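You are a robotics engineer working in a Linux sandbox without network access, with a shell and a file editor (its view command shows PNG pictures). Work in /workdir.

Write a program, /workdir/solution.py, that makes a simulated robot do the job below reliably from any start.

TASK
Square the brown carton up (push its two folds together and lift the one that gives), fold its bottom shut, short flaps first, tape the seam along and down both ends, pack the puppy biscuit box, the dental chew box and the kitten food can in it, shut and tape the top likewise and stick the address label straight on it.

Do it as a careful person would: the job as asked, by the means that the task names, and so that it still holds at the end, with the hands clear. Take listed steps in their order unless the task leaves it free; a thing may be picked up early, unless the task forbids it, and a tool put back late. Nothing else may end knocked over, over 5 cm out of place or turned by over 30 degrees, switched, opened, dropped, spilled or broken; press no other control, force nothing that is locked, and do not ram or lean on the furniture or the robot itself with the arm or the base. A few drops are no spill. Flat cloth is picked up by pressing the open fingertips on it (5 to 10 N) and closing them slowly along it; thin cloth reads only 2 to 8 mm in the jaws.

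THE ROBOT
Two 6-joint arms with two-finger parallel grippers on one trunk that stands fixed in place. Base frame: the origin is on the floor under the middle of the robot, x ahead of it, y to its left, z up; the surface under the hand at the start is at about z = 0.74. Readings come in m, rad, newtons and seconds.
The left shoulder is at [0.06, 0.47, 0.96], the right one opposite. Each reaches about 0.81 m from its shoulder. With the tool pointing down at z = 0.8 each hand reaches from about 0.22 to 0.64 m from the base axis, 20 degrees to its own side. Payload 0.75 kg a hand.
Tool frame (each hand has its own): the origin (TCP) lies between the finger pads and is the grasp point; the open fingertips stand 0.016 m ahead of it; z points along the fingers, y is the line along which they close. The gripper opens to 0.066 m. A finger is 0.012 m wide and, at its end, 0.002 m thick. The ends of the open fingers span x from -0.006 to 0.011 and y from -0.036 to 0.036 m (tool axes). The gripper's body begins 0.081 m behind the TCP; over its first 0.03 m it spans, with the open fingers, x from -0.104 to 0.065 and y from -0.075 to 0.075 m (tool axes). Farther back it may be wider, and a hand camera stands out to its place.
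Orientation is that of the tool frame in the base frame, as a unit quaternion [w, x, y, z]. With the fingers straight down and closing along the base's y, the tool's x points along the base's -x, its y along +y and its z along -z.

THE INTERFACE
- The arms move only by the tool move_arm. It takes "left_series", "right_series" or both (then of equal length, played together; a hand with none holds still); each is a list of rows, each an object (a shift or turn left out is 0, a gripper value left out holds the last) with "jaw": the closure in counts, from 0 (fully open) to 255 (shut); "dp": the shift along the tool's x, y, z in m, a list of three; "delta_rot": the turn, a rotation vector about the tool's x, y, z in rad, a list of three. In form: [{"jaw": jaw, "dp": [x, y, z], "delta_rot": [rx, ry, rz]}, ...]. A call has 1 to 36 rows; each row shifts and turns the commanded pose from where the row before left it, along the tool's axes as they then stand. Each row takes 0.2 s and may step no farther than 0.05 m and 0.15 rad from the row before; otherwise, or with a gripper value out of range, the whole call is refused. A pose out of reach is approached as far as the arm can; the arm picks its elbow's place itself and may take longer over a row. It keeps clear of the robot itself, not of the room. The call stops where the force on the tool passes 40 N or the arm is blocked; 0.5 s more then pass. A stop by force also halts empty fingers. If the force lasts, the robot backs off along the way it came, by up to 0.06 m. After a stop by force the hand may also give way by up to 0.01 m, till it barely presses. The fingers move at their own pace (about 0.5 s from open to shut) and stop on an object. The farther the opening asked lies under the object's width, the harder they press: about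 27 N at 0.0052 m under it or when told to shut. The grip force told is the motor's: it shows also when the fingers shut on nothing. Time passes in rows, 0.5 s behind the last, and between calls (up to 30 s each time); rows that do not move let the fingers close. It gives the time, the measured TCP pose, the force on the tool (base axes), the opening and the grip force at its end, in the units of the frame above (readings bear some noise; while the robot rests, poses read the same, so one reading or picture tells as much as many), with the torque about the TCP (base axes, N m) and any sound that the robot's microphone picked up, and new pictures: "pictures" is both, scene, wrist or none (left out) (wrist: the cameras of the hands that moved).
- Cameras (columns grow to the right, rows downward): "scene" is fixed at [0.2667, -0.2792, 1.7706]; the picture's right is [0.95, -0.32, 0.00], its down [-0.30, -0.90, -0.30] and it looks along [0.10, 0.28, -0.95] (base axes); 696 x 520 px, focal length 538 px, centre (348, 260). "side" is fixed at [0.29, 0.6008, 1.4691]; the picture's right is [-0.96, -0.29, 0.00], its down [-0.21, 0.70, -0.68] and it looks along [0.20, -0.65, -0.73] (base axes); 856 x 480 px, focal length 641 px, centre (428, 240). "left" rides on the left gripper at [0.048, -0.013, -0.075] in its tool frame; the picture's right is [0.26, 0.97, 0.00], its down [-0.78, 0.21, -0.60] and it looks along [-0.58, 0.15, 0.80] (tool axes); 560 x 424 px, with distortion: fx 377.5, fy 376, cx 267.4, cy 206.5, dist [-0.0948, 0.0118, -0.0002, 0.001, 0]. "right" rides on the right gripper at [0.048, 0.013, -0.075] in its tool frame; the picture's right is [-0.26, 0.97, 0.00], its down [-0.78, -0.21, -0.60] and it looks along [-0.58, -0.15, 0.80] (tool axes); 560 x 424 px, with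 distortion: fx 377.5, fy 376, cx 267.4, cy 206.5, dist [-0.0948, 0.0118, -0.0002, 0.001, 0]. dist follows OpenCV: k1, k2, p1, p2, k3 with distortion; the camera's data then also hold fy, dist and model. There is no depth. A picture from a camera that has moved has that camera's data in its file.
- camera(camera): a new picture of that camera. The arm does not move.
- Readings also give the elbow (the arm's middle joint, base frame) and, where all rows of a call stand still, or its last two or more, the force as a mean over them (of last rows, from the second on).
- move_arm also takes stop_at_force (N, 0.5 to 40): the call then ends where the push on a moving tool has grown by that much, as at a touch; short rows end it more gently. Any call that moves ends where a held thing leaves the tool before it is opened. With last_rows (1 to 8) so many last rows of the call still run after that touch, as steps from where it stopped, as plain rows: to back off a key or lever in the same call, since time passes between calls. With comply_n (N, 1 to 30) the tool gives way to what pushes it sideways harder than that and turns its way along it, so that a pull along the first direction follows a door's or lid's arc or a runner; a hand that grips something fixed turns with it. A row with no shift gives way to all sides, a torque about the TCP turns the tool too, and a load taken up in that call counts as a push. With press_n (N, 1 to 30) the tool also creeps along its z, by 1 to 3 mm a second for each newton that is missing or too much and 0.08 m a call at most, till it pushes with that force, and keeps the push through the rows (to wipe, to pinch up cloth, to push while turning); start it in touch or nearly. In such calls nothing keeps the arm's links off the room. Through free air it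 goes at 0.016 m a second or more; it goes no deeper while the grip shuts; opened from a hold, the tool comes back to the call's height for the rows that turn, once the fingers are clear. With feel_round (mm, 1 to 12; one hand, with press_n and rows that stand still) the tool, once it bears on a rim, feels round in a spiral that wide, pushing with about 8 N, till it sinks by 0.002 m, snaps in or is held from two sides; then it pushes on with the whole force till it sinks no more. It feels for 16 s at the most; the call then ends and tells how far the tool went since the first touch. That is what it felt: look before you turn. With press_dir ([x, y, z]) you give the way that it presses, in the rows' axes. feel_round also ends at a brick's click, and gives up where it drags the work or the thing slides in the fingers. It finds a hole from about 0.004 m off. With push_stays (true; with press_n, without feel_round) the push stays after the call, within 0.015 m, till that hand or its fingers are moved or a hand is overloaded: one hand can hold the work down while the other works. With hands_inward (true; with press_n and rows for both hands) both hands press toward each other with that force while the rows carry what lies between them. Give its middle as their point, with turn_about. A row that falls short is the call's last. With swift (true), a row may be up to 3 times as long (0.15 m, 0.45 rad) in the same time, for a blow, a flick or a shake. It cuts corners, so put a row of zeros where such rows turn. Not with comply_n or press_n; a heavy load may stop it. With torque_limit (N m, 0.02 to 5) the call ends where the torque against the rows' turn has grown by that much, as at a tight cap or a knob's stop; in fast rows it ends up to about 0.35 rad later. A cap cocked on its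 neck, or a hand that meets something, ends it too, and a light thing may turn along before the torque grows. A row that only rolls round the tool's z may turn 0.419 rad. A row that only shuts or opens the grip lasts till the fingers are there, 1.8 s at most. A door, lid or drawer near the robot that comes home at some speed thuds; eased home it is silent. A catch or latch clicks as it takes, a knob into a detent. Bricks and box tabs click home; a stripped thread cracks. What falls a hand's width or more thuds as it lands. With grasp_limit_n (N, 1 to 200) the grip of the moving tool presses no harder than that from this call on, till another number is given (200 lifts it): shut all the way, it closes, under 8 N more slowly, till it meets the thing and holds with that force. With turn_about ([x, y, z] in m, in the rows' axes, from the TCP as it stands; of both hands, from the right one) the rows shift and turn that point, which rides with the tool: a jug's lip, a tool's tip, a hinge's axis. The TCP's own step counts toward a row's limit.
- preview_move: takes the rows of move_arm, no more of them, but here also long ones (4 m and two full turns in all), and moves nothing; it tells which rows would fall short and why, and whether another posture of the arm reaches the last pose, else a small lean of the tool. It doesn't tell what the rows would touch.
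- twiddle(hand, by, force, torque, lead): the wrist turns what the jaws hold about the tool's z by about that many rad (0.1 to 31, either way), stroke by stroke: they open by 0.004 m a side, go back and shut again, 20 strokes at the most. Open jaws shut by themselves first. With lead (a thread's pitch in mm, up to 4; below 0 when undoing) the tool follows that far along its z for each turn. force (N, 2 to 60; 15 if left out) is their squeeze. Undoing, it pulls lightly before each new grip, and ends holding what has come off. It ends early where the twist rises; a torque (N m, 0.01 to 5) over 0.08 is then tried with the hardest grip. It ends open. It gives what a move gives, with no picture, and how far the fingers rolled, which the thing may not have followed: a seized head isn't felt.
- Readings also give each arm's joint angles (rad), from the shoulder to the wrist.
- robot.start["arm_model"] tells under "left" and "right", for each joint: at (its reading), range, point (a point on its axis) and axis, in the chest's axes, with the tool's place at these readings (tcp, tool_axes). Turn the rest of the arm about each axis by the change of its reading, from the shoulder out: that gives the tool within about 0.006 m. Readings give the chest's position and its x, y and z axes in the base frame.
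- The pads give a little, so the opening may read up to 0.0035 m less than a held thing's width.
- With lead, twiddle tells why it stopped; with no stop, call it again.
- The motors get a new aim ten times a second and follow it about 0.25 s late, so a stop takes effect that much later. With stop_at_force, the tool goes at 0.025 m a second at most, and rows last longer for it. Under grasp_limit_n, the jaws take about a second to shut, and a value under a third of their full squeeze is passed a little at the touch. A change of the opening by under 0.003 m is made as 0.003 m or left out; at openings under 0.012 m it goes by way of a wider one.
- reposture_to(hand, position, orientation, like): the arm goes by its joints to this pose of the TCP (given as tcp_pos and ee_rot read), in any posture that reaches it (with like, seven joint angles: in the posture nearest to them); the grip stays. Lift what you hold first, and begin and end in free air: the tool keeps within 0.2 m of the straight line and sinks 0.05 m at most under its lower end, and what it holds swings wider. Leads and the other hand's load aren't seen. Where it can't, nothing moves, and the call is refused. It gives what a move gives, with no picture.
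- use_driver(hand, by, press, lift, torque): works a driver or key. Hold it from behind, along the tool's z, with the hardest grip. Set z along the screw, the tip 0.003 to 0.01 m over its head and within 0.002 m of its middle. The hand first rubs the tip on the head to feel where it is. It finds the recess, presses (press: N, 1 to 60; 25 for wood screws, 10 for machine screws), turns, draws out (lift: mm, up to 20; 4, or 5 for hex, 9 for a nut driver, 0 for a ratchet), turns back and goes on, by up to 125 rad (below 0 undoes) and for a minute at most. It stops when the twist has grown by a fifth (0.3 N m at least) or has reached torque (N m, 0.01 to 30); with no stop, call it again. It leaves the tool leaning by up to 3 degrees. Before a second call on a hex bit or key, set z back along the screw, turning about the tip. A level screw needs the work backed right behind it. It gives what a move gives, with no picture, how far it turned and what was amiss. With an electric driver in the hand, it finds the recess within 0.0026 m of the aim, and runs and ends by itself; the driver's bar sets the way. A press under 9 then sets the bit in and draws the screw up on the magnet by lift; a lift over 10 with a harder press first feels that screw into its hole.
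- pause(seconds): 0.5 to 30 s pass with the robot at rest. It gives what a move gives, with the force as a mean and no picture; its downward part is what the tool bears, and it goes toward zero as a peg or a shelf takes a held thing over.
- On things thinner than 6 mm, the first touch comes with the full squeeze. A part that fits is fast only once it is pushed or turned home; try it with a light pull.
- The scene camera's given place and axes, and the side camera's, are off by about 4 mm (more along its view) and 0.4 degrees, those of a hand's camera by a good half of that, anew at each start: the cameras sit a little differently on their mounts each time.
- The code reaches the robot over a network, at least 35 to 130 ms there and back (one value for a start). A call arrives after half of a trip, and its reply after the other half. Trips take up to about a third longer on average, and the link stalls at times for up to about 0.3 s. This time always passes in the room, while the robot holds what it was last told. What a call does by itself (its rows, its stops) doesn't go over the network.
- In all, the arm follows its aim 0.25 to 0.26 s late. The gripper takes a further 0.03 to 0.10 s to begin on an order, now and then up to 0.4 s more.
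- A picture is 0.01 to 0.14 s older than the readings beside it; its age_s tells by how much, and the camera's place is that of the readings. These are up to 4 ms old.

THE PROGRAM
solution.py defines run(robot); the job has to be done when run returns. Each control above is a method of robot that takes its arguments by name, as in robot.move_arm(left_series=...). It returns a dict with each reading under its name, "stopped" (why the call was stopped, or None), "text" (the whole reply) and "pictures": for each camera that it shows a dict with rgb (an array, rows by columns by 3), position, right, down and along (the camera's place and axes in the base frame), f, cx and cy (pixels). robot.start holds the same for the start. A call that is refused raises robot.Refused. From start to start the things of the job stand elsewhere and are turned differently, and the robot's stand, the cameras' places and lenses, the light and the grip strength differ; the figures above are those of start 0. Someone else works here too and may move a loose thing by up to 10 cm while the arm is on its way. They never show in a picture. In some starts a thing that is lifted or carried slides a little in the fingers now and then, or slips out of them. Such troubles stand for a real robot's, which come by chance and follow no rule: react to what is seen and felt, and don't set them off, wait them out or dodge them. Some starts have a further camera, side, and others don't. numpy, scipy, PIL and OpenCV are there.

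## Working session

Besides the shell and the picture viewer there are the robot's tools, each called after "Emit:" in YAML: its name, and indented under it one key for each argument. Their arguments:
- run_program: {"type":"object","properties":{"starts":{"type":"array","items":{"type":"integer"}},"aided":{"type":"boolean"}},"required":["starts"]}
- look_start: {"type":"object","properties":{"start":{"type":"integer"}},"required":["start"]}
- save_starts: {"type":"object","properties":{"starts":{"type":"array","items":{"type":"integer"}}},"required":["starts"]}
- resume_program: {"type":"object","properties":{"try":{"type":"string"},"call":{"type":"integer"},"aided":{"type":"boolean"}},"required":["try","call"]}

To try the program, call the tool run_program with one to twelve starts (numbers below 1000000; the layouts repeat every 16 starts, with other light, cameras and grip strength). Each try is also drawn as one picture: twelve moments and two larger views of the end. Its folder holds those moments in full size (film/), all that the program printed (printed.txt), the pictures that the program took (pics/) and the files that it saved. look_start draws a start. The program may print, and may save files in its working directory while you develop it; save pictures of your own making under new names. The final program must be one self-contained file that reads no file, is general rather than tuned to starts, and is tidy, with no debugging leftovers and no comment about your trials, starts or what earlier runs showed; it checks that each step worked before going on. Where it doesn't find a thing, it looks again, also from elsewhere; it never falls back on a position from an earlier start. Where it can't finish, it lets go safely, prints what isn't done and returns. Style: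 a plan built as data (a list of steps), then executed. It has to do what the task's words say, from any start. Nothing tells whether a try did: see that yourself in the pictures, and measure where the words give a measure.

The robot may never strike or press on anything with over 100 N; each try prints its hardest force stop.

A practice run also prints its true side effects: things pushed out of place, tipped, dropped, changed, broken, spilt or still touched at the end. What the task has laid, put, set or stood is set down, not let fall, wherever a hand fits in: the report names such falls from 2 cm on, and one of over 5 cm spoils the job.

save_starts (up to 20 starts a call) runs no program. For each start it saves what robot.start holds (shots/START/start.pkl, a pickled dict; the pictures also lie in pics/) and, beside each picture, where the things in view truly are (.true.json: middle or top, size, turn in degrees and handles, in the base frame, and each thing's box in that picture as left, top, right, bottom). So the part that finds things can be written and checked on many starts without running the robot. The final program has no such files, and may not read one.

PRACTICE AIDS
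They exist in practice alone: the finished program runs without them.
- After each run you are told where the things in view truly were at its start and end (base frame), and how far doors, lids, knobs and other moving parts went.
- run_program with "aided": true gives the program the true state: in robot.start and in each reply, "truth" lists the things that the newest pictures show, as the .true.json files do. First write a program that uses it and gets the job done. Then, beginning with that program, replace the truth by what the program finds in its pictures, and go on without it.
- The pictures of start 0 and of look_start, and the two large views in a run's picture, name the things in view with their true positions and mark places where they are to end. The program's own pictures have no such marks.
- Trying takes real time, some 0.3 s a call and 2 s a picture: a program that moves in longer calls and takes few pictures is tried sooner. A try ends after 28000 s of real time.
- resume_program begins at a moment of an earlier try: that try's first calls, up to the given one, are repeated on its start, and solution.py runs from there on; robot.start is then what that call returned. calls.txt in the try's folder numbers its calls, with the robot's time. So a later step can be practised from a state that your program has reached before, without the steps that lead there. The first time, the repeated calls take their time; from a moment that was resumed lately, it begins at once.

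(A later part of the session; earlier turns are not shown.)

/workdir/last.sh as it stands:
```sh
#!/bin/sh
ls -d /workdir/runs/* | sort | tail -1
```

```bash
cd /workdir && cat src/d_things.py
```

```text
# ---------------------------------------------------------------- the things and how they are found

LONG, WIDE, HIGH, FLAP, BOARD = 0.24, 0.17, 0.101, 0.086, 0.004
SHORT_HINGE, LONG_HINGE = 0.047, 0.051
TAPE_TAIL = 0.045
ROLLER, ROLLER_RADIUS = vec(0.238, -0.031, 0.029), 0.0125
LABEL_LENGTH, LABEL_WIDTH, FEEDER_HEIGHT = 0.114, 0.076, 0.075
CHANCE, FINEST = 0.2, 0.0007
CORNERS = np.array(list(itertools.product((-1, 1), repeat=3)) * 2)
OCTAGONS = np.array([(math.cos(a), math.sin(a), z) for a in np.arange(8) * math.pi / 4 for z in (-1, 1)])


class Thing:
    """A rigid thing that stands at the state x, y, yaw. It looks the same after each period of yaw.

    Its halo is room round its thin parts that the hands keep out of.
    """

    def __init__(self, name, parts, period, sure=0.45, mass=0.1, centre=(0, 0, 0.02), halo=()):
        self.name, self.own, self.period, self.sure, self.mass, self.centre = name, parts, period, sure, mass, centre
        self.state, self.lift, self.spread = None, 0.0, vec(0.008, 0.008, 0.1 if period else 0)
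        self.doubts, self.halo = [], halo

    def shape(self, state):
        return placed(shifted(spot(*state[:3]), self.lift * Z), self.own)

    def variants(self, state):
        """Other states worth a try, too far off to be reached by small changes."""
        return []

    @property
    def parts(self):
        return [] if self.state is None else self.shape(self.state)

    @property
    def frame(self):
        return spot(*self.state[:3])

    def move_to(self, T):
        self.state[:3] = T[0, 3], T[1, 3], math.atan2(T[1, 0], T[0, 0])

    def at(self, x, y, yaw):
        """The same thing at another place."""
        other = copy.deepcopy(self)
        other.state[:3] = x, y, yaw
        return other

    def fall(self, T, lift):
        """It has dropped from about the pose T on to something lift high."""
        self.doubt()
        self.move_to(T)
        self.lift = lift

    def doubt(self):
        """Before its state is changed: till it is seen again, it may also have stayed as it is."""
        doubts, self.doubts = self.doubts, []
        self.doubts = [copy.deepcopy(self)] + doubts


class Good(Thing):
    """A box or a can that is to be packed, if it can be, at the slot (x, y) of the carton."""

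    def __init__(self, name, size, colour, slot):
        (x, y, z), self.size, self.colour, self.slot = vec(*size) / 2, vec(*size), colour, slot
        if x == y:
            super().__init__(name, [drum(0, 0, x, (0, 1.3 * z), colour), drum(0, 0, x, (1.3 * z, 2 * z))], 0, 0.6)
        else:
            super().__init__(name, [block((-x, x), (-y, y), (0, 2 * z), colour)], math.pi)

    def fall(self, T, lift):
        """A box may have landed on its side."""
        super().fall(T, lift)
        if self.period:
            self.doubts.append(Good(self.name, self.size[[0, 2, 1]], self.colour, self.slot))
            self.doubts[-1].state, self.doubts[-1].lift = self.state.copy(), lift


class Carton(Thing):
    """The state is x, y, yaw, the angle between its walls and the angles of the upper flaps.

    Walls and flaps are counted round from the +x end, so the even ones are the short ones.
    """

    def __init__(self):
        super().__init__("brown carton", None, 2 * math.pi)
        self.stance, self.loose = "lying", ()
        self.spread = vec(0.008, 0.008, 0.06, 0, 0, 0, 0, 0)

    @property
    def middle(self):
        """The height of the middle of the walls while it stands."""
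        return LONG_HINGE + (FLAP if self.stance == "on flaps" else BOARD / 2)

    @property
    def top(self):
        """The height of its shut top."""
        return self.middle + LONG_HINGE + BOARD / 2

    def body(self, state):
        if self.stance != "lying":
            return shifted(spot(*state[:3]), self.middle * Z)
        return spot(*state[:3]) @ pose(R=rx(math.pi / 2)) @ pose(WIDE / 2 * rz(state[3])[:, 0] + BOARD * Y)

    def shape(self, state):
        a, b = LONG / 2 * X, WIDE / 2 * rz(state[3])[:, 0]
        lower, parts = math.pi / 2 if self.stance == "on bottom" else 0, []
        for k, (centre, along) in enumerate(((a, b), (b, -a), (-a, -b), (-b, a))):
            half = np.linalg.norm(along)
            wall = pose(centre, rz(math.atan2(along[1], along[0]))) @ pose(-BOARD / 2 * Y)
            parts.append(Part(wall, vec(half, BOARD / 2, HIGH / 2), "card", False))
            for up, angle in ((1, state[4 + k]), (-1, lower)):
                hinge = wall @ pose(up * (LONG_HINGE if k % 2 else SHORT_HINGE) * Z, rx(-up * angle))
                parts.append(Part(hinge @ pose(up * FLAP / 2 * Z), vec(half - 0.003, BOARD / 2, FLAP / 2), "card", False))
        return placed(self.body(state), parts)

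    def flap(self, k, angle=None):
        """The part that is an upper flap, as it stands or at an angle in degrees."""
        return self.shape(self.state if angle is None else np.where(np.arange(8) == 4 + k, rad(angle), self.state))[3 * k + 1]

    def expect(self, flaps=None, skew=None, loose=()):
        """Tell the angles (degrees) that it should have now, and for some of them the others that they may have."""
        if flaps is not None:
            self.state[4:] = rad(flaps)
        if skew is not None:
            self.state[3] = rad(skew)
        self.loose, self.spread[3:] = loose, 0
        for k, _ in loose:
            self.spread[k] = 0.06 if k == 3 else 0.12

    def surrounds(self, point):
        x, y, _ = apply(inv(self.frame), point)
        return self.stance == "on bottom" and abs(x) < LONG / 2 and abs(y) < WIDE / 2

    def variants(self, state):
        return [[np.where(np.arange(8) == k, rad(angle), state) for angle in angles] for k, angles in self.loose
                if angles]


def gun():
    return Thing("tape gun", placed(pose(0.029 * Z), [
        block((-0.055, 0.072), (-0.011, 0.011), (-0.014, 0.014), "red"),
        drum(0.132, 0.030, 0.054, (-0.024, 0.024), "orange"), drum(0.132, 0.030, 0.037, (-0.024, 0.026), "red"),
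        drum(ROLLER[0], ROLLER[1], ROLLER_RADIUS, (-0.025, 0.025), "dark")]),
        2 * math.pi, mass=0.45, centre=(0.12, 0.02, 0.029))


def label():
    x, y, z = LABEL_LENGTH / 2, LABEL_WIDTH / 2, FEEDER_HEIGHT
    return Thing("address label", [block((-x, x), (-y, y), (z, z + 0.0005), "white"),
                                   block((-0.033, 0.085), (-0.06, 0.06), (0, z), "dark")], 2 * math.pi, 0.3,
                 halo=[block((-x - 0.009, x), (-y - 0.009, y + 0.009), (z - 0.013, z + 0.013)),
                       block((-0.04, 0.092), (-0.067, 0.067), (0, z + 0.007))])


def outline(solid, eye):
    """Points along the parts' edges: the part's number, and the point and the edge's direction in its frame."""
    step, found = np.clip(solid.half.max() / 12, 0.004, 0.009), []
    for k, half in enumerate(solid.half):
        edges = []
        if solid.round[k]:
            angles = np.linspace(0, 2 * math.pi, math.ceil(2 * math.pi * half[0] / step), endpoint=False)
            ring = np.column_stack([np.cos(angles), np.sin(angles), 0 * angles])
            edges += [((ring + up * Z) * half, np.cross(Z, ring)) for up in (-1, 1)]
            x, y, _ = apply(inv(solid.T[k]), eye)
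            flank = math.acos(min(1, half[0] / math.hypot(x, y)))
            lines = [(2, rz(math.atan2(y, x) + side * flank)[:, 0]) for side in (-1, 1)]
        else:
            lines = [(axis, np.roll(vec(0, u, v), axis)) for axis in range(3) for u in (-1, 1) for v in (-1, 1)]
        for axis, corner in lines:
            count, way = int(2 * half[axis] / step), np.eye(3)[axis]
            marks = (2 * np.arange(count)[:, None] + 1) / max(count, 1) - 1
            edges.append(((corner + marks * way) * half, np.tile(way, (count, 1))))
        points, ways = (np.vstack(column) for column in zip(*edges))
        found.append((np.full(len(points), k), points, ways))
    return (np.concatenate(column) for column in zip(*found))


def evidence(view, solids, others, reach):
    """For each edge point of solids[0] in sight: how much the picture looks like that edge at each step across it,
    and by how many steps the edge moves across in the further solids. A step is a pixel, or more from close by."""
    solid, eye = solids[0], view.T[:3, 3]
    part, local, way = outline(solid, eye)
    points = np.einsum("nij,nj->ni", solid.T[part, :3, :3], local) + solid.T[part, :3, 3]
    px, far = view.project(points), np.linalg.norm(points - eye, axis=1)
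    along = view.project(points + 0.001 * np.einsum("nij,nj->ni", solid.T[part, :3, :3], way)) - px
    keep = (sample(view.clear, px[None])[0] > 0) & ((points - eye) @ view.T[:3, 2] > 0.02)
    keep &= np.linalg.norm(along, axis=1) * far > 0.0003 * view.f[0]
    for blocker in [solid] + others:
        keep[keep] = blocker.entries(eye, unit(points[keep] - eye)).min(0) > far[keep] - 0.0006
    if keep.sum() < 4:
        return None
    grain = max(1, FINEST * view.f[0] / np.median(far[keep]))
    part, local, px, along = part[keep], local[keep], px[keep], grain * unit(along[keep])
    across = along @ np.array([[0, 1], [-1, 0]])
    moves = [((view.project(np.einsum("nij,nj->ni", s.T[part, :3, :3], local) + s.T[part, :3, 3]) - px) * across).sum(1)
             / grain ** 2 for s in solids]
    line = px[:, None] + np.arange(-reach - 3, reach + 4)[:, None] * across[:, None]
    tone = np.log(sum(sample(view.rgb, line + shift * along[:, None]).astype(np.float32) for shift in (-1.5, 0, 1.5)) + 60)
    step = np.linalg.norm(tone[:, 4:-2] - tone[:, 2:-4], axis=2) + 1e-6
    peak = maximum_filter1d(step, 5)
    value = step ** 2 / (peak ** 2 + 0.1 ** 2)
    shown = {colour: view.shows(colour, line) for colour in set(solid.colour)}
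    for side, window in ((-1, slice(0, -6)), (1, slice(6, None))):
        entries = solid.entries(eye, view.rays(px + 3 * side * across) @ view.T[:3, :3].T)
        beside = np.where(np.isfinite(entries.min(0)), solid.colour[entries.argmin(0)], "")
        for colour, shows in shown.items():
            inside, outside = beside == colour, (beside == "") & (solid.colour[part] == colour) & (colour != "any")
            value[inside] *= 0.2 + 0.8 * shows[inside, window]
            value[outside] *= 1 - 0.6 * shows[outside, window]
    clear = sample(view.clear, line) > 0
    value[~(clear[:, :-6] & clear[:, 6:])] = CHANCE
    return value, np.array(moves).T[:, 1:]


def agreement(shape, state, views, others):
    """By how much the pictures show a shape's edges better than chance, summed, and how well on average."""
    found = [evidence(view, [Solid(shape(state))], others, 2) for view in views]
    values = np.concatenate([value.max(1) for value, _ in filter(None, found)] + [np.zeros(10)])
    return (values - 1.5 * CHANCE).sum(), values.mean()


def fit(shape, start, spread, views, others, levels=((1, 2.5), (0.4, 1.3), (0.15, 0.8))):
    """The state near the start at which the shape's edges lie best on those of the pictures."""
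    state, free, random = start.copy(), np.flatnonzero(spread), np.random.default_rng(0)
    for width, blur in levels:
        solids = [Solid(shape(state + 0.02 * change)) for change in np.vstack([0 * spread, np.diag(spread)[free]])]
        reach = round(4 + 36 * width)
        found = list(filter(None, (evidence(view, solids, others, reach) for view in views)))
        if not found:
            break
        value, moves = (np.vstack(column) for column in zip(*found))
        value = gaussian_filter1d(value, blur, mode="nearest") * math.sqrt(blur) - CHANCE
        rows = np.tile(np.arange(len(value), dtype=np.float32), (120, 1))
        moves, best, gone = (moves / 0.02).astype(np.float32), np.zeros(len(free)), (state - start)[free] / spread[free]
        for size in width * np.geomspace(1.5, 0.08, 6 + 2 * len(free)):
            tries = best + size * random.normal(size=(120, len(free))) * (random.random((120, len(free))) < 0.5)
            tries[0] = best
            score = cv2.remap(value, tries.astype(np.float32) @ moves.T + reach, rows, cv2.INTER_LINEAR).sum(1)
            best = tries[np.argmax(score - 0.5 * ((tries + gone) ** 2).sum(1))]
        state[free] += best * spread[free]
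    return state


def showing(views, colour, points):
    """For each row of a table of points, the share of them that the pictures show in a colour."""
    shown, seen = np.zeros((2, len(points)))
    for view in views:
        px = view.project(points)
        clear = sample(view.clear, px) * ((points - view.T[:3, 3]) @ view.T[:3, 2] > 0.02)
        shown, seen = shown + (view.shows(colour, px) * clear).sum(1), seen + clear.sum(1)
    return shown / (seen + points.shape[1])


def coloured(parts):
    return [part for part in parts if part.colour not in ("any", "dark")]


def silhouetting(thing, views, some_state):
    """A function that tells for a state how much more the thing's silhouettes hold of its colours than of others."""
    colour = "+".join(sorted({part.colour for part in coloured(thing.shape(some_state))}))
    tints = []
    for view in views:
        px = np.stack(np.meshgrid(*[np.arange(0, size, 4) for size in view.clear.shape[::-1]]), -1)
        tint = view.shows(colour.replace("+white", ""), px) - 0.5
        if "+white" in colour:
            tint = 2 * np.maximum(tint, 0) + 0.3 * view.shows(colour, px) - 0.3
        tints.append(tint * sample(view.clear, px))

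    def held(state):
        solid, total = Solid([part for part in thing.shape(state) if part.colour != "dark"]), 0
        corners = np.where(solid.round[:, None, None], OCTAGONS, CORNERS) * solid.half[:, None]
        corners = corners @ solid.T[:, :3, :3].transpose(0, 2, 1) + solid.T[:, None, :3, 3]
        for view, tint in zip(views, tints):
            mask, middle = np.zeros(tint.shape, np.uint8), corners.mean((0, 1)) - view.T[:3, 3]
            if middle @ view.T[:3, 2] > 0.03:
                for hull, own in zip((view.project(corners) / 4).round().astype(np.int32), solid.colour):
                    cv2.fillConvexPoly(mask, cv2.convexHull(hull), int(own != "any"))
                total += tint[mask > 0].sum() * np.linalg.norm(middle) / view.f[0]
        return total

    return held


def climb(score, state, spread, steps):
    """A better state by random steps that get smaller. Returns its score and the state."""
    random, best = np.random.default_rng(0), score(state)
    for size in np.geomspace(1, 0.2, steps):
        other = state + size * spread * random.normal(size=len(state)) * (random.random(len(state)) < 0.6)
        best, state = max((best, state), (score(other), other), key=lambda pair: pair[0])
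    return best, state


def likely_states(thing, state, views, reach, turn):
    """A few states within a reach and a turn of a state, at which the pictures show the thing's colours."""
    parts = coloured(placed(inv(spot(*state[:3])), thing.shape(state)))
    points = np.random.default_rng(0).permutation(skin(parts, 0.02))[:24]
    colour = "+".join(sorted({part.colour for part in parts})).replace("+white", "")
    places = np.array(list(itertools.product(*(np.arange(c - r, c + r, 0.012) for c, r in zip(state, reach)), [TABLE])))
    span = min(2 * turn, thing.period)
    yaws = state[2] + span * np.linspace(-0.5, 0.5, math.ceil(span / 0.4) + 1)
    scores = np.array([showing(views, colour, places[:, None] + points @ rz(yaw).T) for yaw in yaws])
    states = [state, *itertools.chain(*thing.variants(state))]
    for _ in range(12):
        k, n = np.unravel_index(scores.argmax(), scores.shape)
        states.append(np.concatenate([places[n, :2], [yaws[k]], state[3:]]))
        scores[max(k - 1, 0):k + 2, np.linalg.norm(places - places[n], axis=1) < 0.045] = -1
    score, spread = silhouetting(thing, views, state), thing.spread * np.where(np.arange(len(state)) == 3, 5, 2.5)
    for steps, keep in ((30, 6), (100, 4)):
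        found, states = sorted((climb(score, state, spread, steps) for state in states), key=lambda pair: -pair[0]), []
        for _, state in found:
            if len(states) < keep and all((np.abs(state - other) > 1.5 * spread).any() for other in states):
                states.append(state)
    return states


def best_views(views, parts, count=5):
    """The pictures that show the most of some parts."""
    points = skin(parts, 0.03)

    def shown(view):
        depth = (points - view.T[:3, 3]) @ view.T[:3, 2]
        return (sample(view.clear, view.project(points)[None])[0] * (depth > 0.02) / np.maximum(depth, 0.3)).sum()

    return sorted(views, key=shown, reverse=True)[:count]


def refine(thing, state, views, others):
    """The thing's best state near a state, how strongly the pictures speak for it and how well it fits."""
    views = best_views(views, thing.shape(state))
    if thing.variants(state):
        state = fit(thing.shape, state, thing.spread, views, others, ((1, 2.5), (0.3, 1.0)))
        for k in range(len(thing.variants(state))):
            state = max([state] + thing.variants(state)[k], key=lambda s: agreement(thing.shape, s, views, others))
    state = fit(thing.shape, state, thing.spread, views, others)
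    return (state, *agreement(thing.shape, state, views, others))


def search(thing, views, others, near, reach, turn):
    """As refine, for the thing's best state where it is believed to be, or else round there or round near."""
    found = [] if near is not None else [refine(thing, thing.state, views, others)]
    if found and found[0][2] >= thing.sure + 0.12:
        return found[0]

    def credible(state, _, quality):
        """Another place has to show the thing clearly better, and very well where something else is believed to be."""
        if found and found[0][2] >= thing.sure and np.linalg.norm((state - found[0][0])[:2]) > 0.05:
            return quality > max(found[0][2] + 0.15, 0.65)
        return quality > 0.7 or all(other.distances(skin(thing.shape(state), 0.02)).min() > -0.01 for other in others)

    rivals = [refine(thing, state, views, others)
              for state in likely_states(thing, thing.state if near is None else near, views, reach, turn)]
    return max(found + [rival for rival in rivals if credible(*rival)] or [(None, -math.inf, 0)],
               key=lambda result: result[1])


def locate(thing, views, others, near=None, reach=(0.12, 0.12), turn=0.6):
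    """Find a thing in pictures and settle the doubts about it. Returns whether it was found."""
    others = [Solid(others)] if others else []
    found = [(guess, *search(guess, views, others, near, reach, turn)) for guess in [thing] + thing.doubts]
    guess, state, _, quality = max(found, key=lambda result: result[2])
    if quality >= thing.sure:
        vars(thing).update(vars(guess), state=state, doubts=[])
    return quality >= thing.sure


def table_edge(views):
    """How far ahead the table's grey top begins, behind its wooden rim."""
    xs = np.arange(0.17, 0.34, 0.003)
    lines = np.array([[(x, y, TABLE) for y in np.linspace(-0.45, 0.3, 60)] for x in xs])
    return xs[np.argmax(showing(views, "grey", lines + 0.006 * X) * showing(views, "card", lines - 0.005 * X))]
```

```bash
cd /workdir && cat dev/why.py; cat build.py; cat dev/hooks.py; ls runs | tail -30; cat tr.sh rs.sh
```

```text
"""helpers: job = at(run, call) restores a snapshot into a mock job"""
import sys,os; argv=sys.argv; sys.argv=['x']; __name__='why'
exec(open('/workdir/dev/dry.py').read())
_h=open('/workdir/dev/hooks.py').read(); exec(_h[_h.index('def restore'):_h.index('KEEP, FIRST')])
def at(run,key):
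    S=pickle.load(open(f'/workdir/runs/{run}/state.pkl','rb'))
    if isinstance(key,str) and key[0]=='l': S=pickle.load(open(f'/workdir/runs/{run}/look{key[1:]}.pkl','rb'))['state']
    else: S=S[key]
    m=Mock(int(run.split('start')[1])%16); job=Job(m); restore(job,S)
    for h in HANDS: m.T[h]=job.robot.arm[h].sent
    return job
#!/usr/bin/env python3
"""build.py [final] [last=k] [from=run:step] [keep] [extra.py]"""
import sys,glob,pickle,zlib,base64
A=sys.argv[1:]; s=''.join(open(f).read() for f in sorted(glob.glob('/workdir/src/*.py')))
if 'final' not in A:
    s+=open('/workdir/dev/hooks.py').read()
    for a in A:
        if a.startswith('last='): s+=f'LAST = {a[5:]}\n'
        if a in ('keep','split','snap'): s+=a.upper()+' = True\n'
        if a.startswith('from='):
            r,k=a[5:].split(':'); S=pickle.load(open(f'/workdir/runs/{r}/state.pkl','rb'))[k if k[0]=='c' else int(k)]; k=100 if k[0]=='c' else k
            s+=f'FIRST, STATE0 = {k}, {base64.b64encode(zlib.compress(pickle.dumps(S)))!r}\n'; print('resume',r,'call',S['n'])
        if a.startswith('at='): s+=f'FIRST = {a[3:]}\n'
        if a.startswith('split='): s+=f'SPLITS = ({a[6:]},)\n'
        if a.endswith('.py'): s+=open(a).read()
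compile(s,'solution.py','exec'); open('/workdir/solution.py','w').write(s)


# ======== development hooks
import pickle, builtins, time, zlib, base64, traceback
np.set_printoptions(suppress=True, precision=3, linewidth=220)
_log = open('log.txt', 'w')
def print(*a, **k):
    builtins.print(*a, file=_log, **k); _log.flush()
def mm(v): return str(np.round(1000 * np.asarray(v)).astype(int).tolist()).replace(' ', '')
def ints(v): return str(np.round(np.asarray(v)).astype(int).tolist()).replace(' ', '')
class Link:
    def __init__(s, robot, n=0): s._r = robot; s.start = robot.start; s.n = n; s.Refused = robot.Refused; s.last = robot.start; s.truth = {}; s.t = 0; s.seen = {}; s.sounds = []
    def __getattr__(s, name):
        f = getattr(s._r, name)
        def call(**k):
            r = f(**k); s.n += 1; s.t = r.get('time', s.t)
            if name != 'camera': s.truth = {}; s.last = r
            s.truth.update({t['name']: t for t in r.get('truth', [])})
            for n, t in s.truth.items():
                if 'centre' in t and not n.startswith('brown carton'):
                    c = vec(*t['centre'])
                    if n in s.seen and np.linalg.norm(c - s.seen[n]) > 0.012 and c[2] < 0.79 and s.seen[n][2] < 0.79: print(f'   MOVED [{s.n}] {n} {mm(s.seen[n])}->{mm(c)}')
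                    s.seen[n] = c
            for l in r['text'].split('\n'):
                if name != 'camera' and ':' in l and not any(w in l.split(':')[0] for w in ('time','tcp_pos','ee_rot','wrist_force','moment','width','finger_force','joint angles','elbow','chest','allow a turn','stops so far','mean force','truth')):
                    if l.startswith('heard'): s.sounds.append(l[7:40])
                    else: print('   TXT', s.n, l[:150])
            return r
        return call
def carton_truth(T):
    o = ''
    if 'brown carton' in T: c = T['brown carton']; o = f"C{mm(c['centre'])} y{c['yaw']:.0f} t{c['tilt']} "
    w = [t['now'] for n, t in sorted(T.items()) if n.startswith('brown carton') and n.endswith('wall') and 'now' in t and 'back' not in n]
    if w: o += f'wall={w[0]:.0f} ' if w[0] > 5 else f'wall={w[0]:.1f} '
    for n, t in sorted(T.items()):
        if n.startswith('brown carton') and n.endswith('flap') and abs(t['now']) > 2.5: o += ''.join(w[0] for w in n.split()[2:4]) + f"={t['now']:.0f} "
    return o
def versus(job, thing):
    T = job.robot.link.truth
    if thing.name == 'brown carton':
        P = np.array([p.T[:3, 3] for p in thing.parts]); d = []
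        for n, t in T.items():
            if n == 'brown carton' or n.startswith('brown carton') and n.endswith('wall'): e = P[::3] - t['centre']; d.append(e[np.linalg.norm(e, axis=1).argmin()])
        o = f'{mm(thing.state[:2])} {ints(deg(thing.state[2:]))}'
        if d: o += f' err{mm(np.mean(d, 0))}'
        if 'brown carton' in T: o += f" {wrap(deg(thing.state[2]) - T['brown carton']['yaw'], 90):.1f}"
        return o + ' | ' + carton_truth(T)
    t = T.get('red tape gun' if 'gun' in thing.name else thing.name); o = f'{mm(thing.state[:2])} {deg(thing.state[2]):.0f}'
    if t is None: return o
    c = t['handles'][0] if 'gun' in thing.name else t['centre']
    return o + f" err{mm(thing.state[:2] - c[:2])} {wrap(deg(thing.state[2]) - t['yaw'], 90):.1f} z{c[2]} t{t.get('tilt')}"
JOB = []
def packed(v): return {k: cv2.imencode('.jpg', x, [1, 97])[1] if k == 'rgb' else cv2.imencode('.png', x)[1] if k == 'clear' else x for k, x in v.__dict__.items() if k != 'maps'}
_refine, _locate, _weigh, _move, _find, _survey = refine, locate, Job.weigh, Robot.move, Job.find, Job.survey
QS = []
def refine(*a):
    r = _refine(*a); QS.append(r[1:]); return r
def locate(thing, views, *a, **k):
    QS.clear(); j = JOB[0]; before = thing.state is not None and pickle.loads(pickle.dumps(snapshot(j))); ok = _locate(thing, views, *a, **k)
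    print(f"  see[{j.robot.link.n}] {thing.name[:12]} q{max(QS)[1]:.2f}/{len(QS)} " + (versus(j, thing) if ok else 'NOT FOUND ' + carton_truth(j.robot.link.truth)))
    if KEEP or not ok: pickle.dump(dict(views=[packed(v) for v in views], truth=j.robot.link.truth, name=thing.name, state=snapshot(j), before=before), open(f'look{j.robot.link.n}.pkl', 'wb'))
    return ok
def weigh(s, write, choices, *a, **k):
    c, v = _weigh(s, write, choices, *a, **k)
    print(f"  plan {getattr(write, 'func', write).__name__} {c:.1f}", ' '.join(f'{n}:{x}' for n, x in v.items() if x != choices[n][0])); return c, v
MARKS = {}; SPLIT = SNAP = False; SPLITS = (); NOW = [0]
def move(s, *legs, **k):
    if (SPLIT or NOW[0] in SPLITS) and len(legs) > 1: return all([move(s, l, **k) for l in legs])
    try: return _move(s, *legs, **k)
    finally:
        if legs[0].get('speed') != 1:
            L = s.link; hs = [h for h in HANDS if s.arm[h].push.any() or any(h in l or h in l.get('jaws', ()) for l in legs)]
            g, extra = L.truth.get('red tape gun'), ''
            if g and s.right.load.thing is JOB[0].gun and g['centre'][2] > 0.82:
                G = s.right.pose @ inv(s.right.load.grip); h = vec(*g['handles'][0]); d = unit(vec(*g['centre']) - h); e = G[:3, :3] @ unit([0.094, 0.0168, 0])
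                P = h + rot(np.cross(e, d)) @ G[:3, :3] @ (ROLLER - 0.029 * Z); K = inv(JOB[0].carton.frame)
                if 'brown carton' in L.truth:
                    c = L.truth['brown carton']; yaw = JOB[0].carton.state[2]; yaw += rad(wrap(c['yaw'] - deg(yaw), 90)); o = vec(*c['centre']) - JOB[0].carton.frame[:3, 3]
                    K = inv(pose(vec(*c['centre']) - np.sign(o @ rz(yaw)[:, 1]) * 0.087 * rz(yaw)[:, 1] + 0.053 * Z, rz(yaw)))
                print(f"   g[{L.n}] goal{mm(apply(K, apply(s.right.goal, s.right.load.touch)))} m{mm(K[:3, :3] @ s.right.miss)} true{mm(apply(K, P))} off{mm(K[:3, :3] @ s.right.offset)} p{np.linalg.norm(s.right.push):.0f} F{ints(K[:3, :3] @ L.last['right_wrist_force'])} w{1000 * s.right.width:.0f} lm{mm(s.left.miss)}", ','.join(L.sounds)); L.sounds.clear(); hs = None
            if hs is not None: print(f"   .[{L.n}]", ' '.join(f"{h[0]}{mm(apply(s.arm[h].goal, s.arm[h].load.touch))} m{mm(s.arm[h].miss)} F{ints(L.last[h + '_wrist_force'])} w{1000 * s.arm[h].width:.0f}" for h in hs if h in legs[-1] or h in legs[-1].get('jaws', ()) or h in legs[-1].get('push', ()) or not any(o in legs[-1] or o in legs[-1].get('jaws', ()) for o in HANDS)), carton_truth(L.truth), ','.join(L.sounds)); L.sounds.clear()
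            MARKS[f'c{L.n}'] = pickle.loads(pickle.dumps(snapshot(JOB[0])))
            if SNAP: L.camera(camera=JOB[0].eyes.fixed[-1])
Job.weigh, Robot.move = weigh, move
_measure_grip = measure_grip
def measure_grip(job):
    state = _measure_grip(job); grip = gun_grip(*state); job.robot.link.camera(camera='scene'); g = job.robot.link.truth.get('red tape gun'); G = job.robot.right.pose @ inv(grip)
    print(f"  grip[{job.robot.link.n}] {mm(grip[:3, 3])} {state[0]:.1f} sw{state[3]:.1f} q{max(QS[-5:])[1]:.2f}", g and f"err handle{mm(apply(G, 0.029 * Z) - g['handles'][0])} centre{mm(apply(G, [0.094, 0.0168, 0.029]) - g['centre'])}")
    pickle.dump(dict(views=[packed(v) for v in job.views], truth=job.robot.link.truth, tool=job.robot.right.pose, state=snapshot(job)), open(f'grip{job.robot.link.n}.pkl', 'wb'))
    return state
def snapshot(job):
    return dict(things=[{k: v for k, v in t.__dict__.items() if k not in ('own', 'doubts', 'halo')} for t in [job.carton, job.gun, job.label] + job.goods], names=[t.name for t in job.things], edge=job.edge, gun_place=job.gun_place,
                arms={h: {k: v for k, v in a.__dict__.items() if k != 'load'} for h, a in job.robot.arm.items()}, loads={h: (a.load.thing and a.load.thing.name, {k: v for k, v in a.load.__dict__.items() if k not in ('thing', 'parts')}) for h, a in job.robot.arm.items()}, grip_limit=job.robot.grip_limit, trim=job.eyes.trim, mount=job.eyes.mount, fixed=job.eyes.fixed, n=job.robot.link.n)
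def restore(job, S):
    for t, d in zip([job.carton, job.gun, job.label] + job.goods, S['things']): t.__dict__.update({k: v for k, v in d.items() if k not in ('slot', 'sure', 'mass', 'centre', 'halo')})
    job.things = [t for t in job.things if t.name in S['names']]; job.edge = S['edge']; job.gun_place = S.get('gun_place', job.gun.frame); job.furnish()
    for h in HANDS: job.robot.arm[h].__dict__.update(S['arms'][h])
    for h, (name, d) in S.get('loads', {}).items():
        l = job.robot.arm[h].load; l.__dict__.update(d); l.thing = next((t for t in job.things if t.name == name), None); l.parts = placed(inv(l.grip), l.thing.own) if l.thing else []
    job.robot.grip_limit = S.get('grip_limit', FULL_GRIP)
    job.eyes.trim, job.eyes.mount, job.eyes.fixed = S['trim'], S['mount'], S['fixed']
KEEP, FIRST, LAST, STATE0 = True, 0, 99, None
def run(robot):
    S = pickle.loads(zlib.decompress(base64.b64decode(STATE0))) if STATE0 else None
    link = Link(robot, S['n'] if S else 0)
    if S:
        pics = {c: dict(rgb=np.zeros((4, 4, 3)), right=X, down=Y, along=Z, position=Z, f=1, cx=1, cy=1) for c in HANDS}
        link.start = dict(robot.start, pictures=pics)
    job = Job(link); JOB.append(job); states = {}
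    if S: restore(job, S)
    try:
        if 'experiment' in globals(): experiment(job)
        for k, step in enumerate(PLAN):
            if not FIRST <= k <= LAST: continue
            if k: states[k] = pickle.loads(pickle.dumps(snapshot(job))); pickle.dump(states, open('state.pkl', 'wb'))
            NOW[0] = k; print(f'STEP {k} {step.what} [{link.n}] t={link.t}')
            if not carry_out(job, step._replace(done=lambda job, done=step.done: done(job) or print('  CHECK FAILED'))): print('NOT DONE', step.what); break
        else:
            states[min(LAST, len(PLAN) - 1) + 1] = snapshot(job); pickle.dump(states, open('state.pkl', 'wb')); print('ALL DONE')
    except Exception:
        print(traceback.format_exc()[-1500:])
    pickle.dump({**states, **MARKS}, open('state.pkl', 'wb'))
    print(f'END [{link.n}] t={link.t}')
120_start1
121_start1
122_start0
123_start0
124_start0
124_start11
124_start12
124_start2
124_start3
124_start4
124_start6
124_start8
125_start8
126_start0
127_start0
128_start0
129_start0
130_start1
130_start10
130_start13
130_start14
130_start15
130_start19
130_start20
130_start22
130_start28
130_start5
130_start7
130_start9
131_start14
#!/bin/bash
# troubles of a batch: tr.sh RUN
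for d in $(ls -d runs/$1_start* | sort -t t -k3 -n); do echo "== ${d#*start}"; awk '/^STEP/{s=$2} /Trouble|Could not|NOT DONE|ALL DONE|NOT FOUND|MOVED|Traceback|Error/{l=$0; sub(/Trouble, trying to [^:]*: /,"",l); sub(/\(the readings.*/,"",l); if(l!~/76[36]\]$/) print "  " s ":" NR " " substr(l,1,105)} /CHECK FAILED/{c[s]++} END{o=""; for(k in c) o=o " " k "x" c[k]; print "  checks" o}' $d/log.txt; done
#!/bin/bash
# compact log of the last run (no forces, no carton truth unless T=1)
d=${1:+runs/$1}; d=${d:-$(./last.sh)}; echo $d
sed -n "${2:-1,\$}p" $d/log.txt | sed -E 's/ wall=(8[89]|9[01])| (bb|fb|lb|rb)=90| t90| t0//g; s/\(the readings.*//; s/^ +//' | grep -v 'MOVED.*76[36]\]$' | cut -c1-${W:-135}
```

```bash
cd /workdir && ./tr.sh 130; cat dev/dry.py | head -80
```

```text
== 1
  5:112    MOVED [171] red tape gun [484,-513,782]->[481,-513,770]
  7:153   see[220] puppy biscui q0.44/4 NOT FOUND C[425,-309,792] y-170 t90 wall=90 bb=90 rb=90 
  9:230   see[322] kitten food  q0.59/5 NOT FOUND C[425,-309,792] y-170 t90 wall=90 bb=90 fb=90 
  12:289 the arms have no room for taping.
  12:317 the arms have no room for taping.
  12:345 the arms have no room for taping.
  12:352    MOVED [481] red tape gun [477,-511,781]->[473,-511,769]
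  12:359 NOT DONE tape the top
  checks 1x1 12x3
== 5
  10:226    MOVED [321] puppy biscuit box [418,-272,766]->[328,-159,767]
  12:278 the arms have no room for taping.
  14:350 ALL DONE
  checks 1x1 12x1
== 7
  5:83 the tape gun does not hang in the hand as it should.
  5:88 Could not recover: the right arm finds no free way.
  5:89 NOT DONE tape the bottom
  checks 1x1
== 9
  1:21 a move was stopped (stopped in row 33 (right hand): the held thing left the tool; the commanded pose is n
  7:152    MOVED [221] puppy biscuit box [333,-42,759]->[326,-97,759]
  7:155 something is in the way of the puppy biscuit box.
  7:167 a move was stopped (stopped in row 5 (right hand): the force on the tool passed its limit at 56 N 
  7:179 a move was stopped (stopped in row 5 (right hand): the force on the tool passed its limit at 54 N 
  7:193 the right arm finds no free way.
  7:202 NOT DONE pack the puppy biscuit box
  checks 1x1 7x4
== 10
  10:216    MOVED [306] puppy biscuit box [390,-271,766]->[313,-148,767]
  10:218    MOVED [306] kitten food can [346,-186,766]->[398,-104,767]
  14:310 ALL DONE
  checks 1x1
== 13
  14:325 ALL DONE
  checks 1x1
== 14
  1:19 a move was stopped (stopped in row 4 (right hand): the arm was blocked; the commanded pose is now the mea
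  1:35 a move was stopped (stopped in row 4 (right hand): the arm was blocked; the commanded pose is now the mea
  1:51 a move was stopped (stopped in row 4 (right hand): the arm was blocked; the commanded pose is now the mea
  1:67 a move was stopped (stopped in row 4 (right hand): the arm was blocked; the commanded pose is now the mea
  1:71    MOVED [106] red tape gun [442,-526,769]->[439,-561,769]
  1:93 a move was stopped (stopped in row 24 (right hand): the held thing left the tool; the commanded pose is n
  1:97   see[137] brown carton q0.42/4 NOT FOUND C[433,-95,799] y-101 t29 wall=16 
  1:112 a move was stopped (stopped in row 28 (right hand): the held thing left the tool; the commanded pose is n
  1:134 a move was stopped (stopped in row 4 (right hand): the arm was blocked; the commanded pose is now the mea
  1:150 a move was stopped (stopped in row 4 (right hand): the arm was blocked; the commanded pose is now the mea
  1:156 NOT DONE square the carton up
  checks 1x8
== 15
  14:319 ALL DONE
  checks 1x1
== 19
  9:225    MOVED [318] kitten food can [346,-34,759]->[344,-21,768]
  9:227    MOVED [319] kitten food can [344,-21,768]->[344,-37,768]
  9:229 the right hand has no proper hold of the kitten food can.
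  9:238   see[334] kitten food  q0.53/5 NOT FOUND C[367,-310,792] y-178 t90 wall=88 bb=90 lb=90 rb=90 
  9:241   see[340] kitten food  q0.56/5 NOT FOUND C[367,-310,792] y-178 t90 wall=88 bb=90 lb=90 rb=90 
  9:244   see[346] kitten food  q0.58/5 NOT FOUND C[367,-310,792] y-178 t90 wall=88 bb=90 lb=90 rb=90 
  9:247   see[352] kitten food  q0.56/5 NOT FOUND C[367,-310,792] y-178 t90 wall=88 bb=90 lb=90 rb=90 
  9:249 the kitten food can is never where it was seen.
  9:258   see[370] kitten food  q0.54/5 NOT FOUND C[367,-310,792] y-178 t90 wall=88 bb=90 lb=90 rb=90 
  9:261   see[376] kitten food  q0.51/5 NOT FOUND C[367,-310,792] y-178 t90 wall=88 bb=90 lb=90 rb=90 
  9:264   see[382] kitten food  q0.56/5 NOT FOUND C[367,-310,792] y-178 t90 wall=88 bb=90 lb=90 rb=90 
  9:267   see[388] kitten food  q0.49/5 NOT FOUND C[367,-310,792] y-178 t90 wall=88 bb=90 fb=90 lb=90 rb=90 
  9:269 the kitten food can is never where it was seen.
  9:282 the right hand has no proper hold of the kitten food can.
  9:288 NOT DONE pack the kitten food can
  checks 1x1 9x4
== 20
  7:145    MOVED [217] puppy biscuit box [467,215,759]->[432,217,759]
  7:154 the left arm finds no free way.
  7:179 something is in the way of the puppy biscuit box.
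  7:183   see[269] brown carton q0.33/4 NOT FOUND C[226,-101,909] y113 t141 wall=89 bb=90 fb=90 lb=90 rb=90 
  7:184   see[274] brown carton q0.42/4 NOT FOUND C[226,-101,909] y113 t141 wall=89 fb=90 lb=90 
  7:185   see[279] brown carton q0.34/5 NOT FOUND C[226,-101,909] y113 t141 wall=89 fb=90 lb=90 rb=90 
  7:186 Could not recover: the brown carton is not to be seen.
  7:187 NOT DONE pack the puppy biscuit box
  checks 1x1 7x1
== 22
  1:11   see[33] brown carton q0.44/3 NOT FOUND C[372,-172,742] y-92 t0 wall=2.0 
  1:14   see[41] brown carton q0.45/3 NOT FOUND C[372,-172,742] y-92 t0 wall=2.0 
  1:17   see[49] brown carton q0.44/3 NOT FOUND C[372,-172,742] y-92 t0 wall=2.0 
  1:20   see[57] brown carton q0.45/3 NOT FOUND C[372,-172,742] y-92 t0 wall=2.0 
  1:22 the brown carton is never where it was seen.
  1:39 the carton tilts and does not open.
  7:198 something is in the way of the puppy biscuit box.
  7:204 Could not recover: a move was stopped (stopped in row 3 (right hand): the force on the tool passed its li
  7:205 NOT DONE pack the puppy biscuit box
  checks 1x3
== 28
  1:28 the arms have no room for squaring.
  7:173 the arms have no room for passing over.
  7:187 the arms have no room for passing over.
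  7:201 the arms have no room for passing over.
  7:215 the arms have no room for passing over.
  7:221 NOT DONE pack the puppy biscuit box
  checks 1x2 7x4
"""dry.py layouts... : run the plan on the kinematic mock, with the finder stubbed"""
exec(open('/workdir/dev/off.py').read())
sys.path.insert(0,'/workdir/dev'); from lay import truth
import os
def setup(n):
    m=Mock(n); job=Job(m); T=truth(n); c=T['brown carton']
    job.carton.state=vec(*c['centre'][:2],rad(c['yaw']+180),rad(178),0,0,0,0)
    for g in job.goods: t=T[g.name]; g.state=vec(*t['centre'][:2],rad(t['yaw']))
    t=T['address label']; job.label.state=vec(*t['centre'][:2],rad(t['yaw']+90))
    f=f'/tmp/gun{n}.pkl'
    if not os.path.exists(f):
        V=[View(k,d) for k,d in m.start['pictures'].items()]; job.gun.sure=0.2
        locate(job.gun,V,[],vec(0.38,-0.45,0),(0.17,0.22),0.8); pickle.dump(job.gun.state,open(f,'wb'))
    job.gun.state=pickle.load(open(f,'rb'))
    job.edge=0.225 if n in (2,3,6,10,12) else 0.275; job.gun_place=job.gun.frame; job.furnish()
    for h in HANDS: job.robot.anchor(h)
    return m,job
Job.find=lambda s,t,*a,**k: t.doubts.clear() or True
Eyes.shoot=lambda s,c: None
def measure_grip(job):
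    middle=apply(job.robot.right.pose@inv(gun_grip(*GUN_HANGS)),[0.15,0,0.029])
    for bearing in (180,140):
        eyes=[middle+far*rz(job.carton.state[2]+rad(bearing+aside))@slant(X,Z,up) for far in (0.3,0.26,0.36) for aside in (0,-12,12,-24) for up in (20,32,8)]
        job.travel(dict(left=job.viewpoint('left',eyes,middle)),dict(left=OPEN))
    return vec(49,0.05,0.016,0,0)
def holds(*a): return lambda r: None
def arrived(*a): return lambda r: None
_p=Job.perform
Job.perform=lambda s,script: _p(s,[{k:v for k,v in l.items() if k not in('check','feel','unless')} for l in script])
_rd=Mock.reading
def rd(s): r=_rd(s); r['text']='rip snap'; return r
Mock.reading=rd
_w=Job.weigh; OUT=[]
def w(s,write,choices,*a,**k):
    t=time.time(); c,v=_w(s,write,choices,*a,**k); name=getattr(write,'func',write).__name__
    OUT.append(f"{name[:14]}={c:.1f}"+(f"({time.time()-t:.0f}s)" if time.time()-t>3 else '')+('['+' '.join(f'{n[:9]}:{x}' for n,x in v.items() if x!=choices[n][0])+']' if VERB or c>LIM else '')+('\n        '+explain(s,write(**v),*a)+'\n       ' if c>LIM else '')); return c,v
Job.weigh=w
def explain(job,script,touched,room=0.025,top=6,lim=0.5):
    "labelled worst margins of a script"
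    named=[('furn',p) for p in job.furniture]+[(t.name[:7],p) for t in job.things if t not in touched and all(t is not a.load.thing for a in job.robot.arm.values()) for p in t.parts+placed(t.frame,t.halo)]
    solid=Solid([p for _,p in named]); arms=job.robot.arm; L={}
    def note(i,what,m,raw): 
        if m<L.get((i,what),(9,))[0]: L[(i,what)]=(m,raw)
    def near(P): d=solid.distances(P); return named[d.argmin()][0],d.min()
    stations={h:[(a.goal,a.push,a.opening)] for h,a in arms.items()}; joints={h:a.q for h,a in arms.items()}; loads={h:a.load for h,a in arms.items()}
    for i,leg in enumerate(script):
        loads.update(leg.get('load',{})); P={**(P if i else {h:a.push for h,a in arms.items()}),**leg.get('push',{})}
        if 'sweep' in leg:
            n,d=near(leg['sweep']); note(i,'sweep-'+n,(d+0.003)/room,d); rest=np.percentile(np.append(leg['sweep'][leg['sweep'][:,2]<TABLE+0.01,0],1),15)-job.edge; note(i,'edge',(rest+0.01)/0.03,rest)
        hands=[h for h in HANDS if h in leg]; stations={h:w[-1:] for h,w in stations.items()}; coarse=99 if 'travel' in leg else 1
        lay_out(stations,**{**motion(leg),'push':None,'dwell':0,'speed':0.05*coarse,'turn':0.3*coarse})
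        for k in range(1,len(stations['left']) if hands else 0):
            for h in hands:
                T,_,o=stations[h][k]; last=joints[h]; joints[h],slack=solve(h,T); q=joints[h]; tips,body=arm_skin(h,q,o)
                m=np.concatenate([q-LIMITS[:,0],LIMITS[:,1]-q]); note(i,h[0]+('-reach' if slack<m.min()-1e-6 else f'-q{m.argmin()%6}'),slack/0.25,slack)
                note(i,h[0]+'-jump',(1.6*coarse-np.abs(q-last).max())/0.8,0)
                n,d=near(np.vstack([tips,apply(T,loads[h].skin)])); note(i,h[0]+'-tips-'+n,(d+0.008)/room,d)
                n,d=near(body); note(i,h[0]+'-body-'+n,(d+0.003)/room,d); d=body[:,2].min()-TABLE; note(i,h[0]+'-table',(d+0.003)/room,d)
            right=arm_parts('right',joints['right'],stations['right'][k][2])+placed(stations['right'][k][0],loads['right'].parts)
            d=Solid(right).distances(np.vstack(arm_skin('left',joints['left'],stations['left'][k][2]))).min(); note(i,'arms',(d+0.005)/0.025,d); d=room_between({h:joints[h]+give(h,joints[h],loads[h],P[h]) for h in HANDS},{h:stations[h][k][2] for h in HANDS}); note(i,'led',(d-0.006)/0.022,d)
    G={}
    for (i,w),(m,raw) in L.items():
        if m<lim: G.setdefault(w,[]).append((m,raw,i))
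    return '; '.join(f"{w} {min(v)[1]:.3f}@{min(v)[2]}({min(x[2] for x in v)}-{max(x[2] for x in v)})" for w,v in sorted(G.items(),key=lambda kv:min(kv[1]))[:top])+f' /{len(script)}'
VERB='-v' in sys.argv; LIM=float(os.environ.get('LIM',3))
if __name__=='__main__':
  for n in [int(a) for a in sys.argv[1:] if a[0]!='-'] or range(16):
    m,job=setup(n); print('==',n,'gun',job.gun.state); t0=time.time()
    for st in PLAN[1:1+int(os.environ.get('N',99))]:
        OUT.clear()
        try:
            st.act(job)
            if st is PLAN[1]: job.carton.state[3]=rad(155); st.act(job)
        except Failure as e: print('  FAIL',st.what,e,' '.join(OUT)); break
        o=[x for x in OUT if VERB or float(x.split('=')[1].split('(')[0].split('[')[0])>LIM]
        if o or VERB: print(f'  {st.what[:22]:22s} t={m.t:.0f}',' '.join(o))
    print('  end t',round(m.t),'calls',m.n,'cpu',round(time.time()-t0))
```

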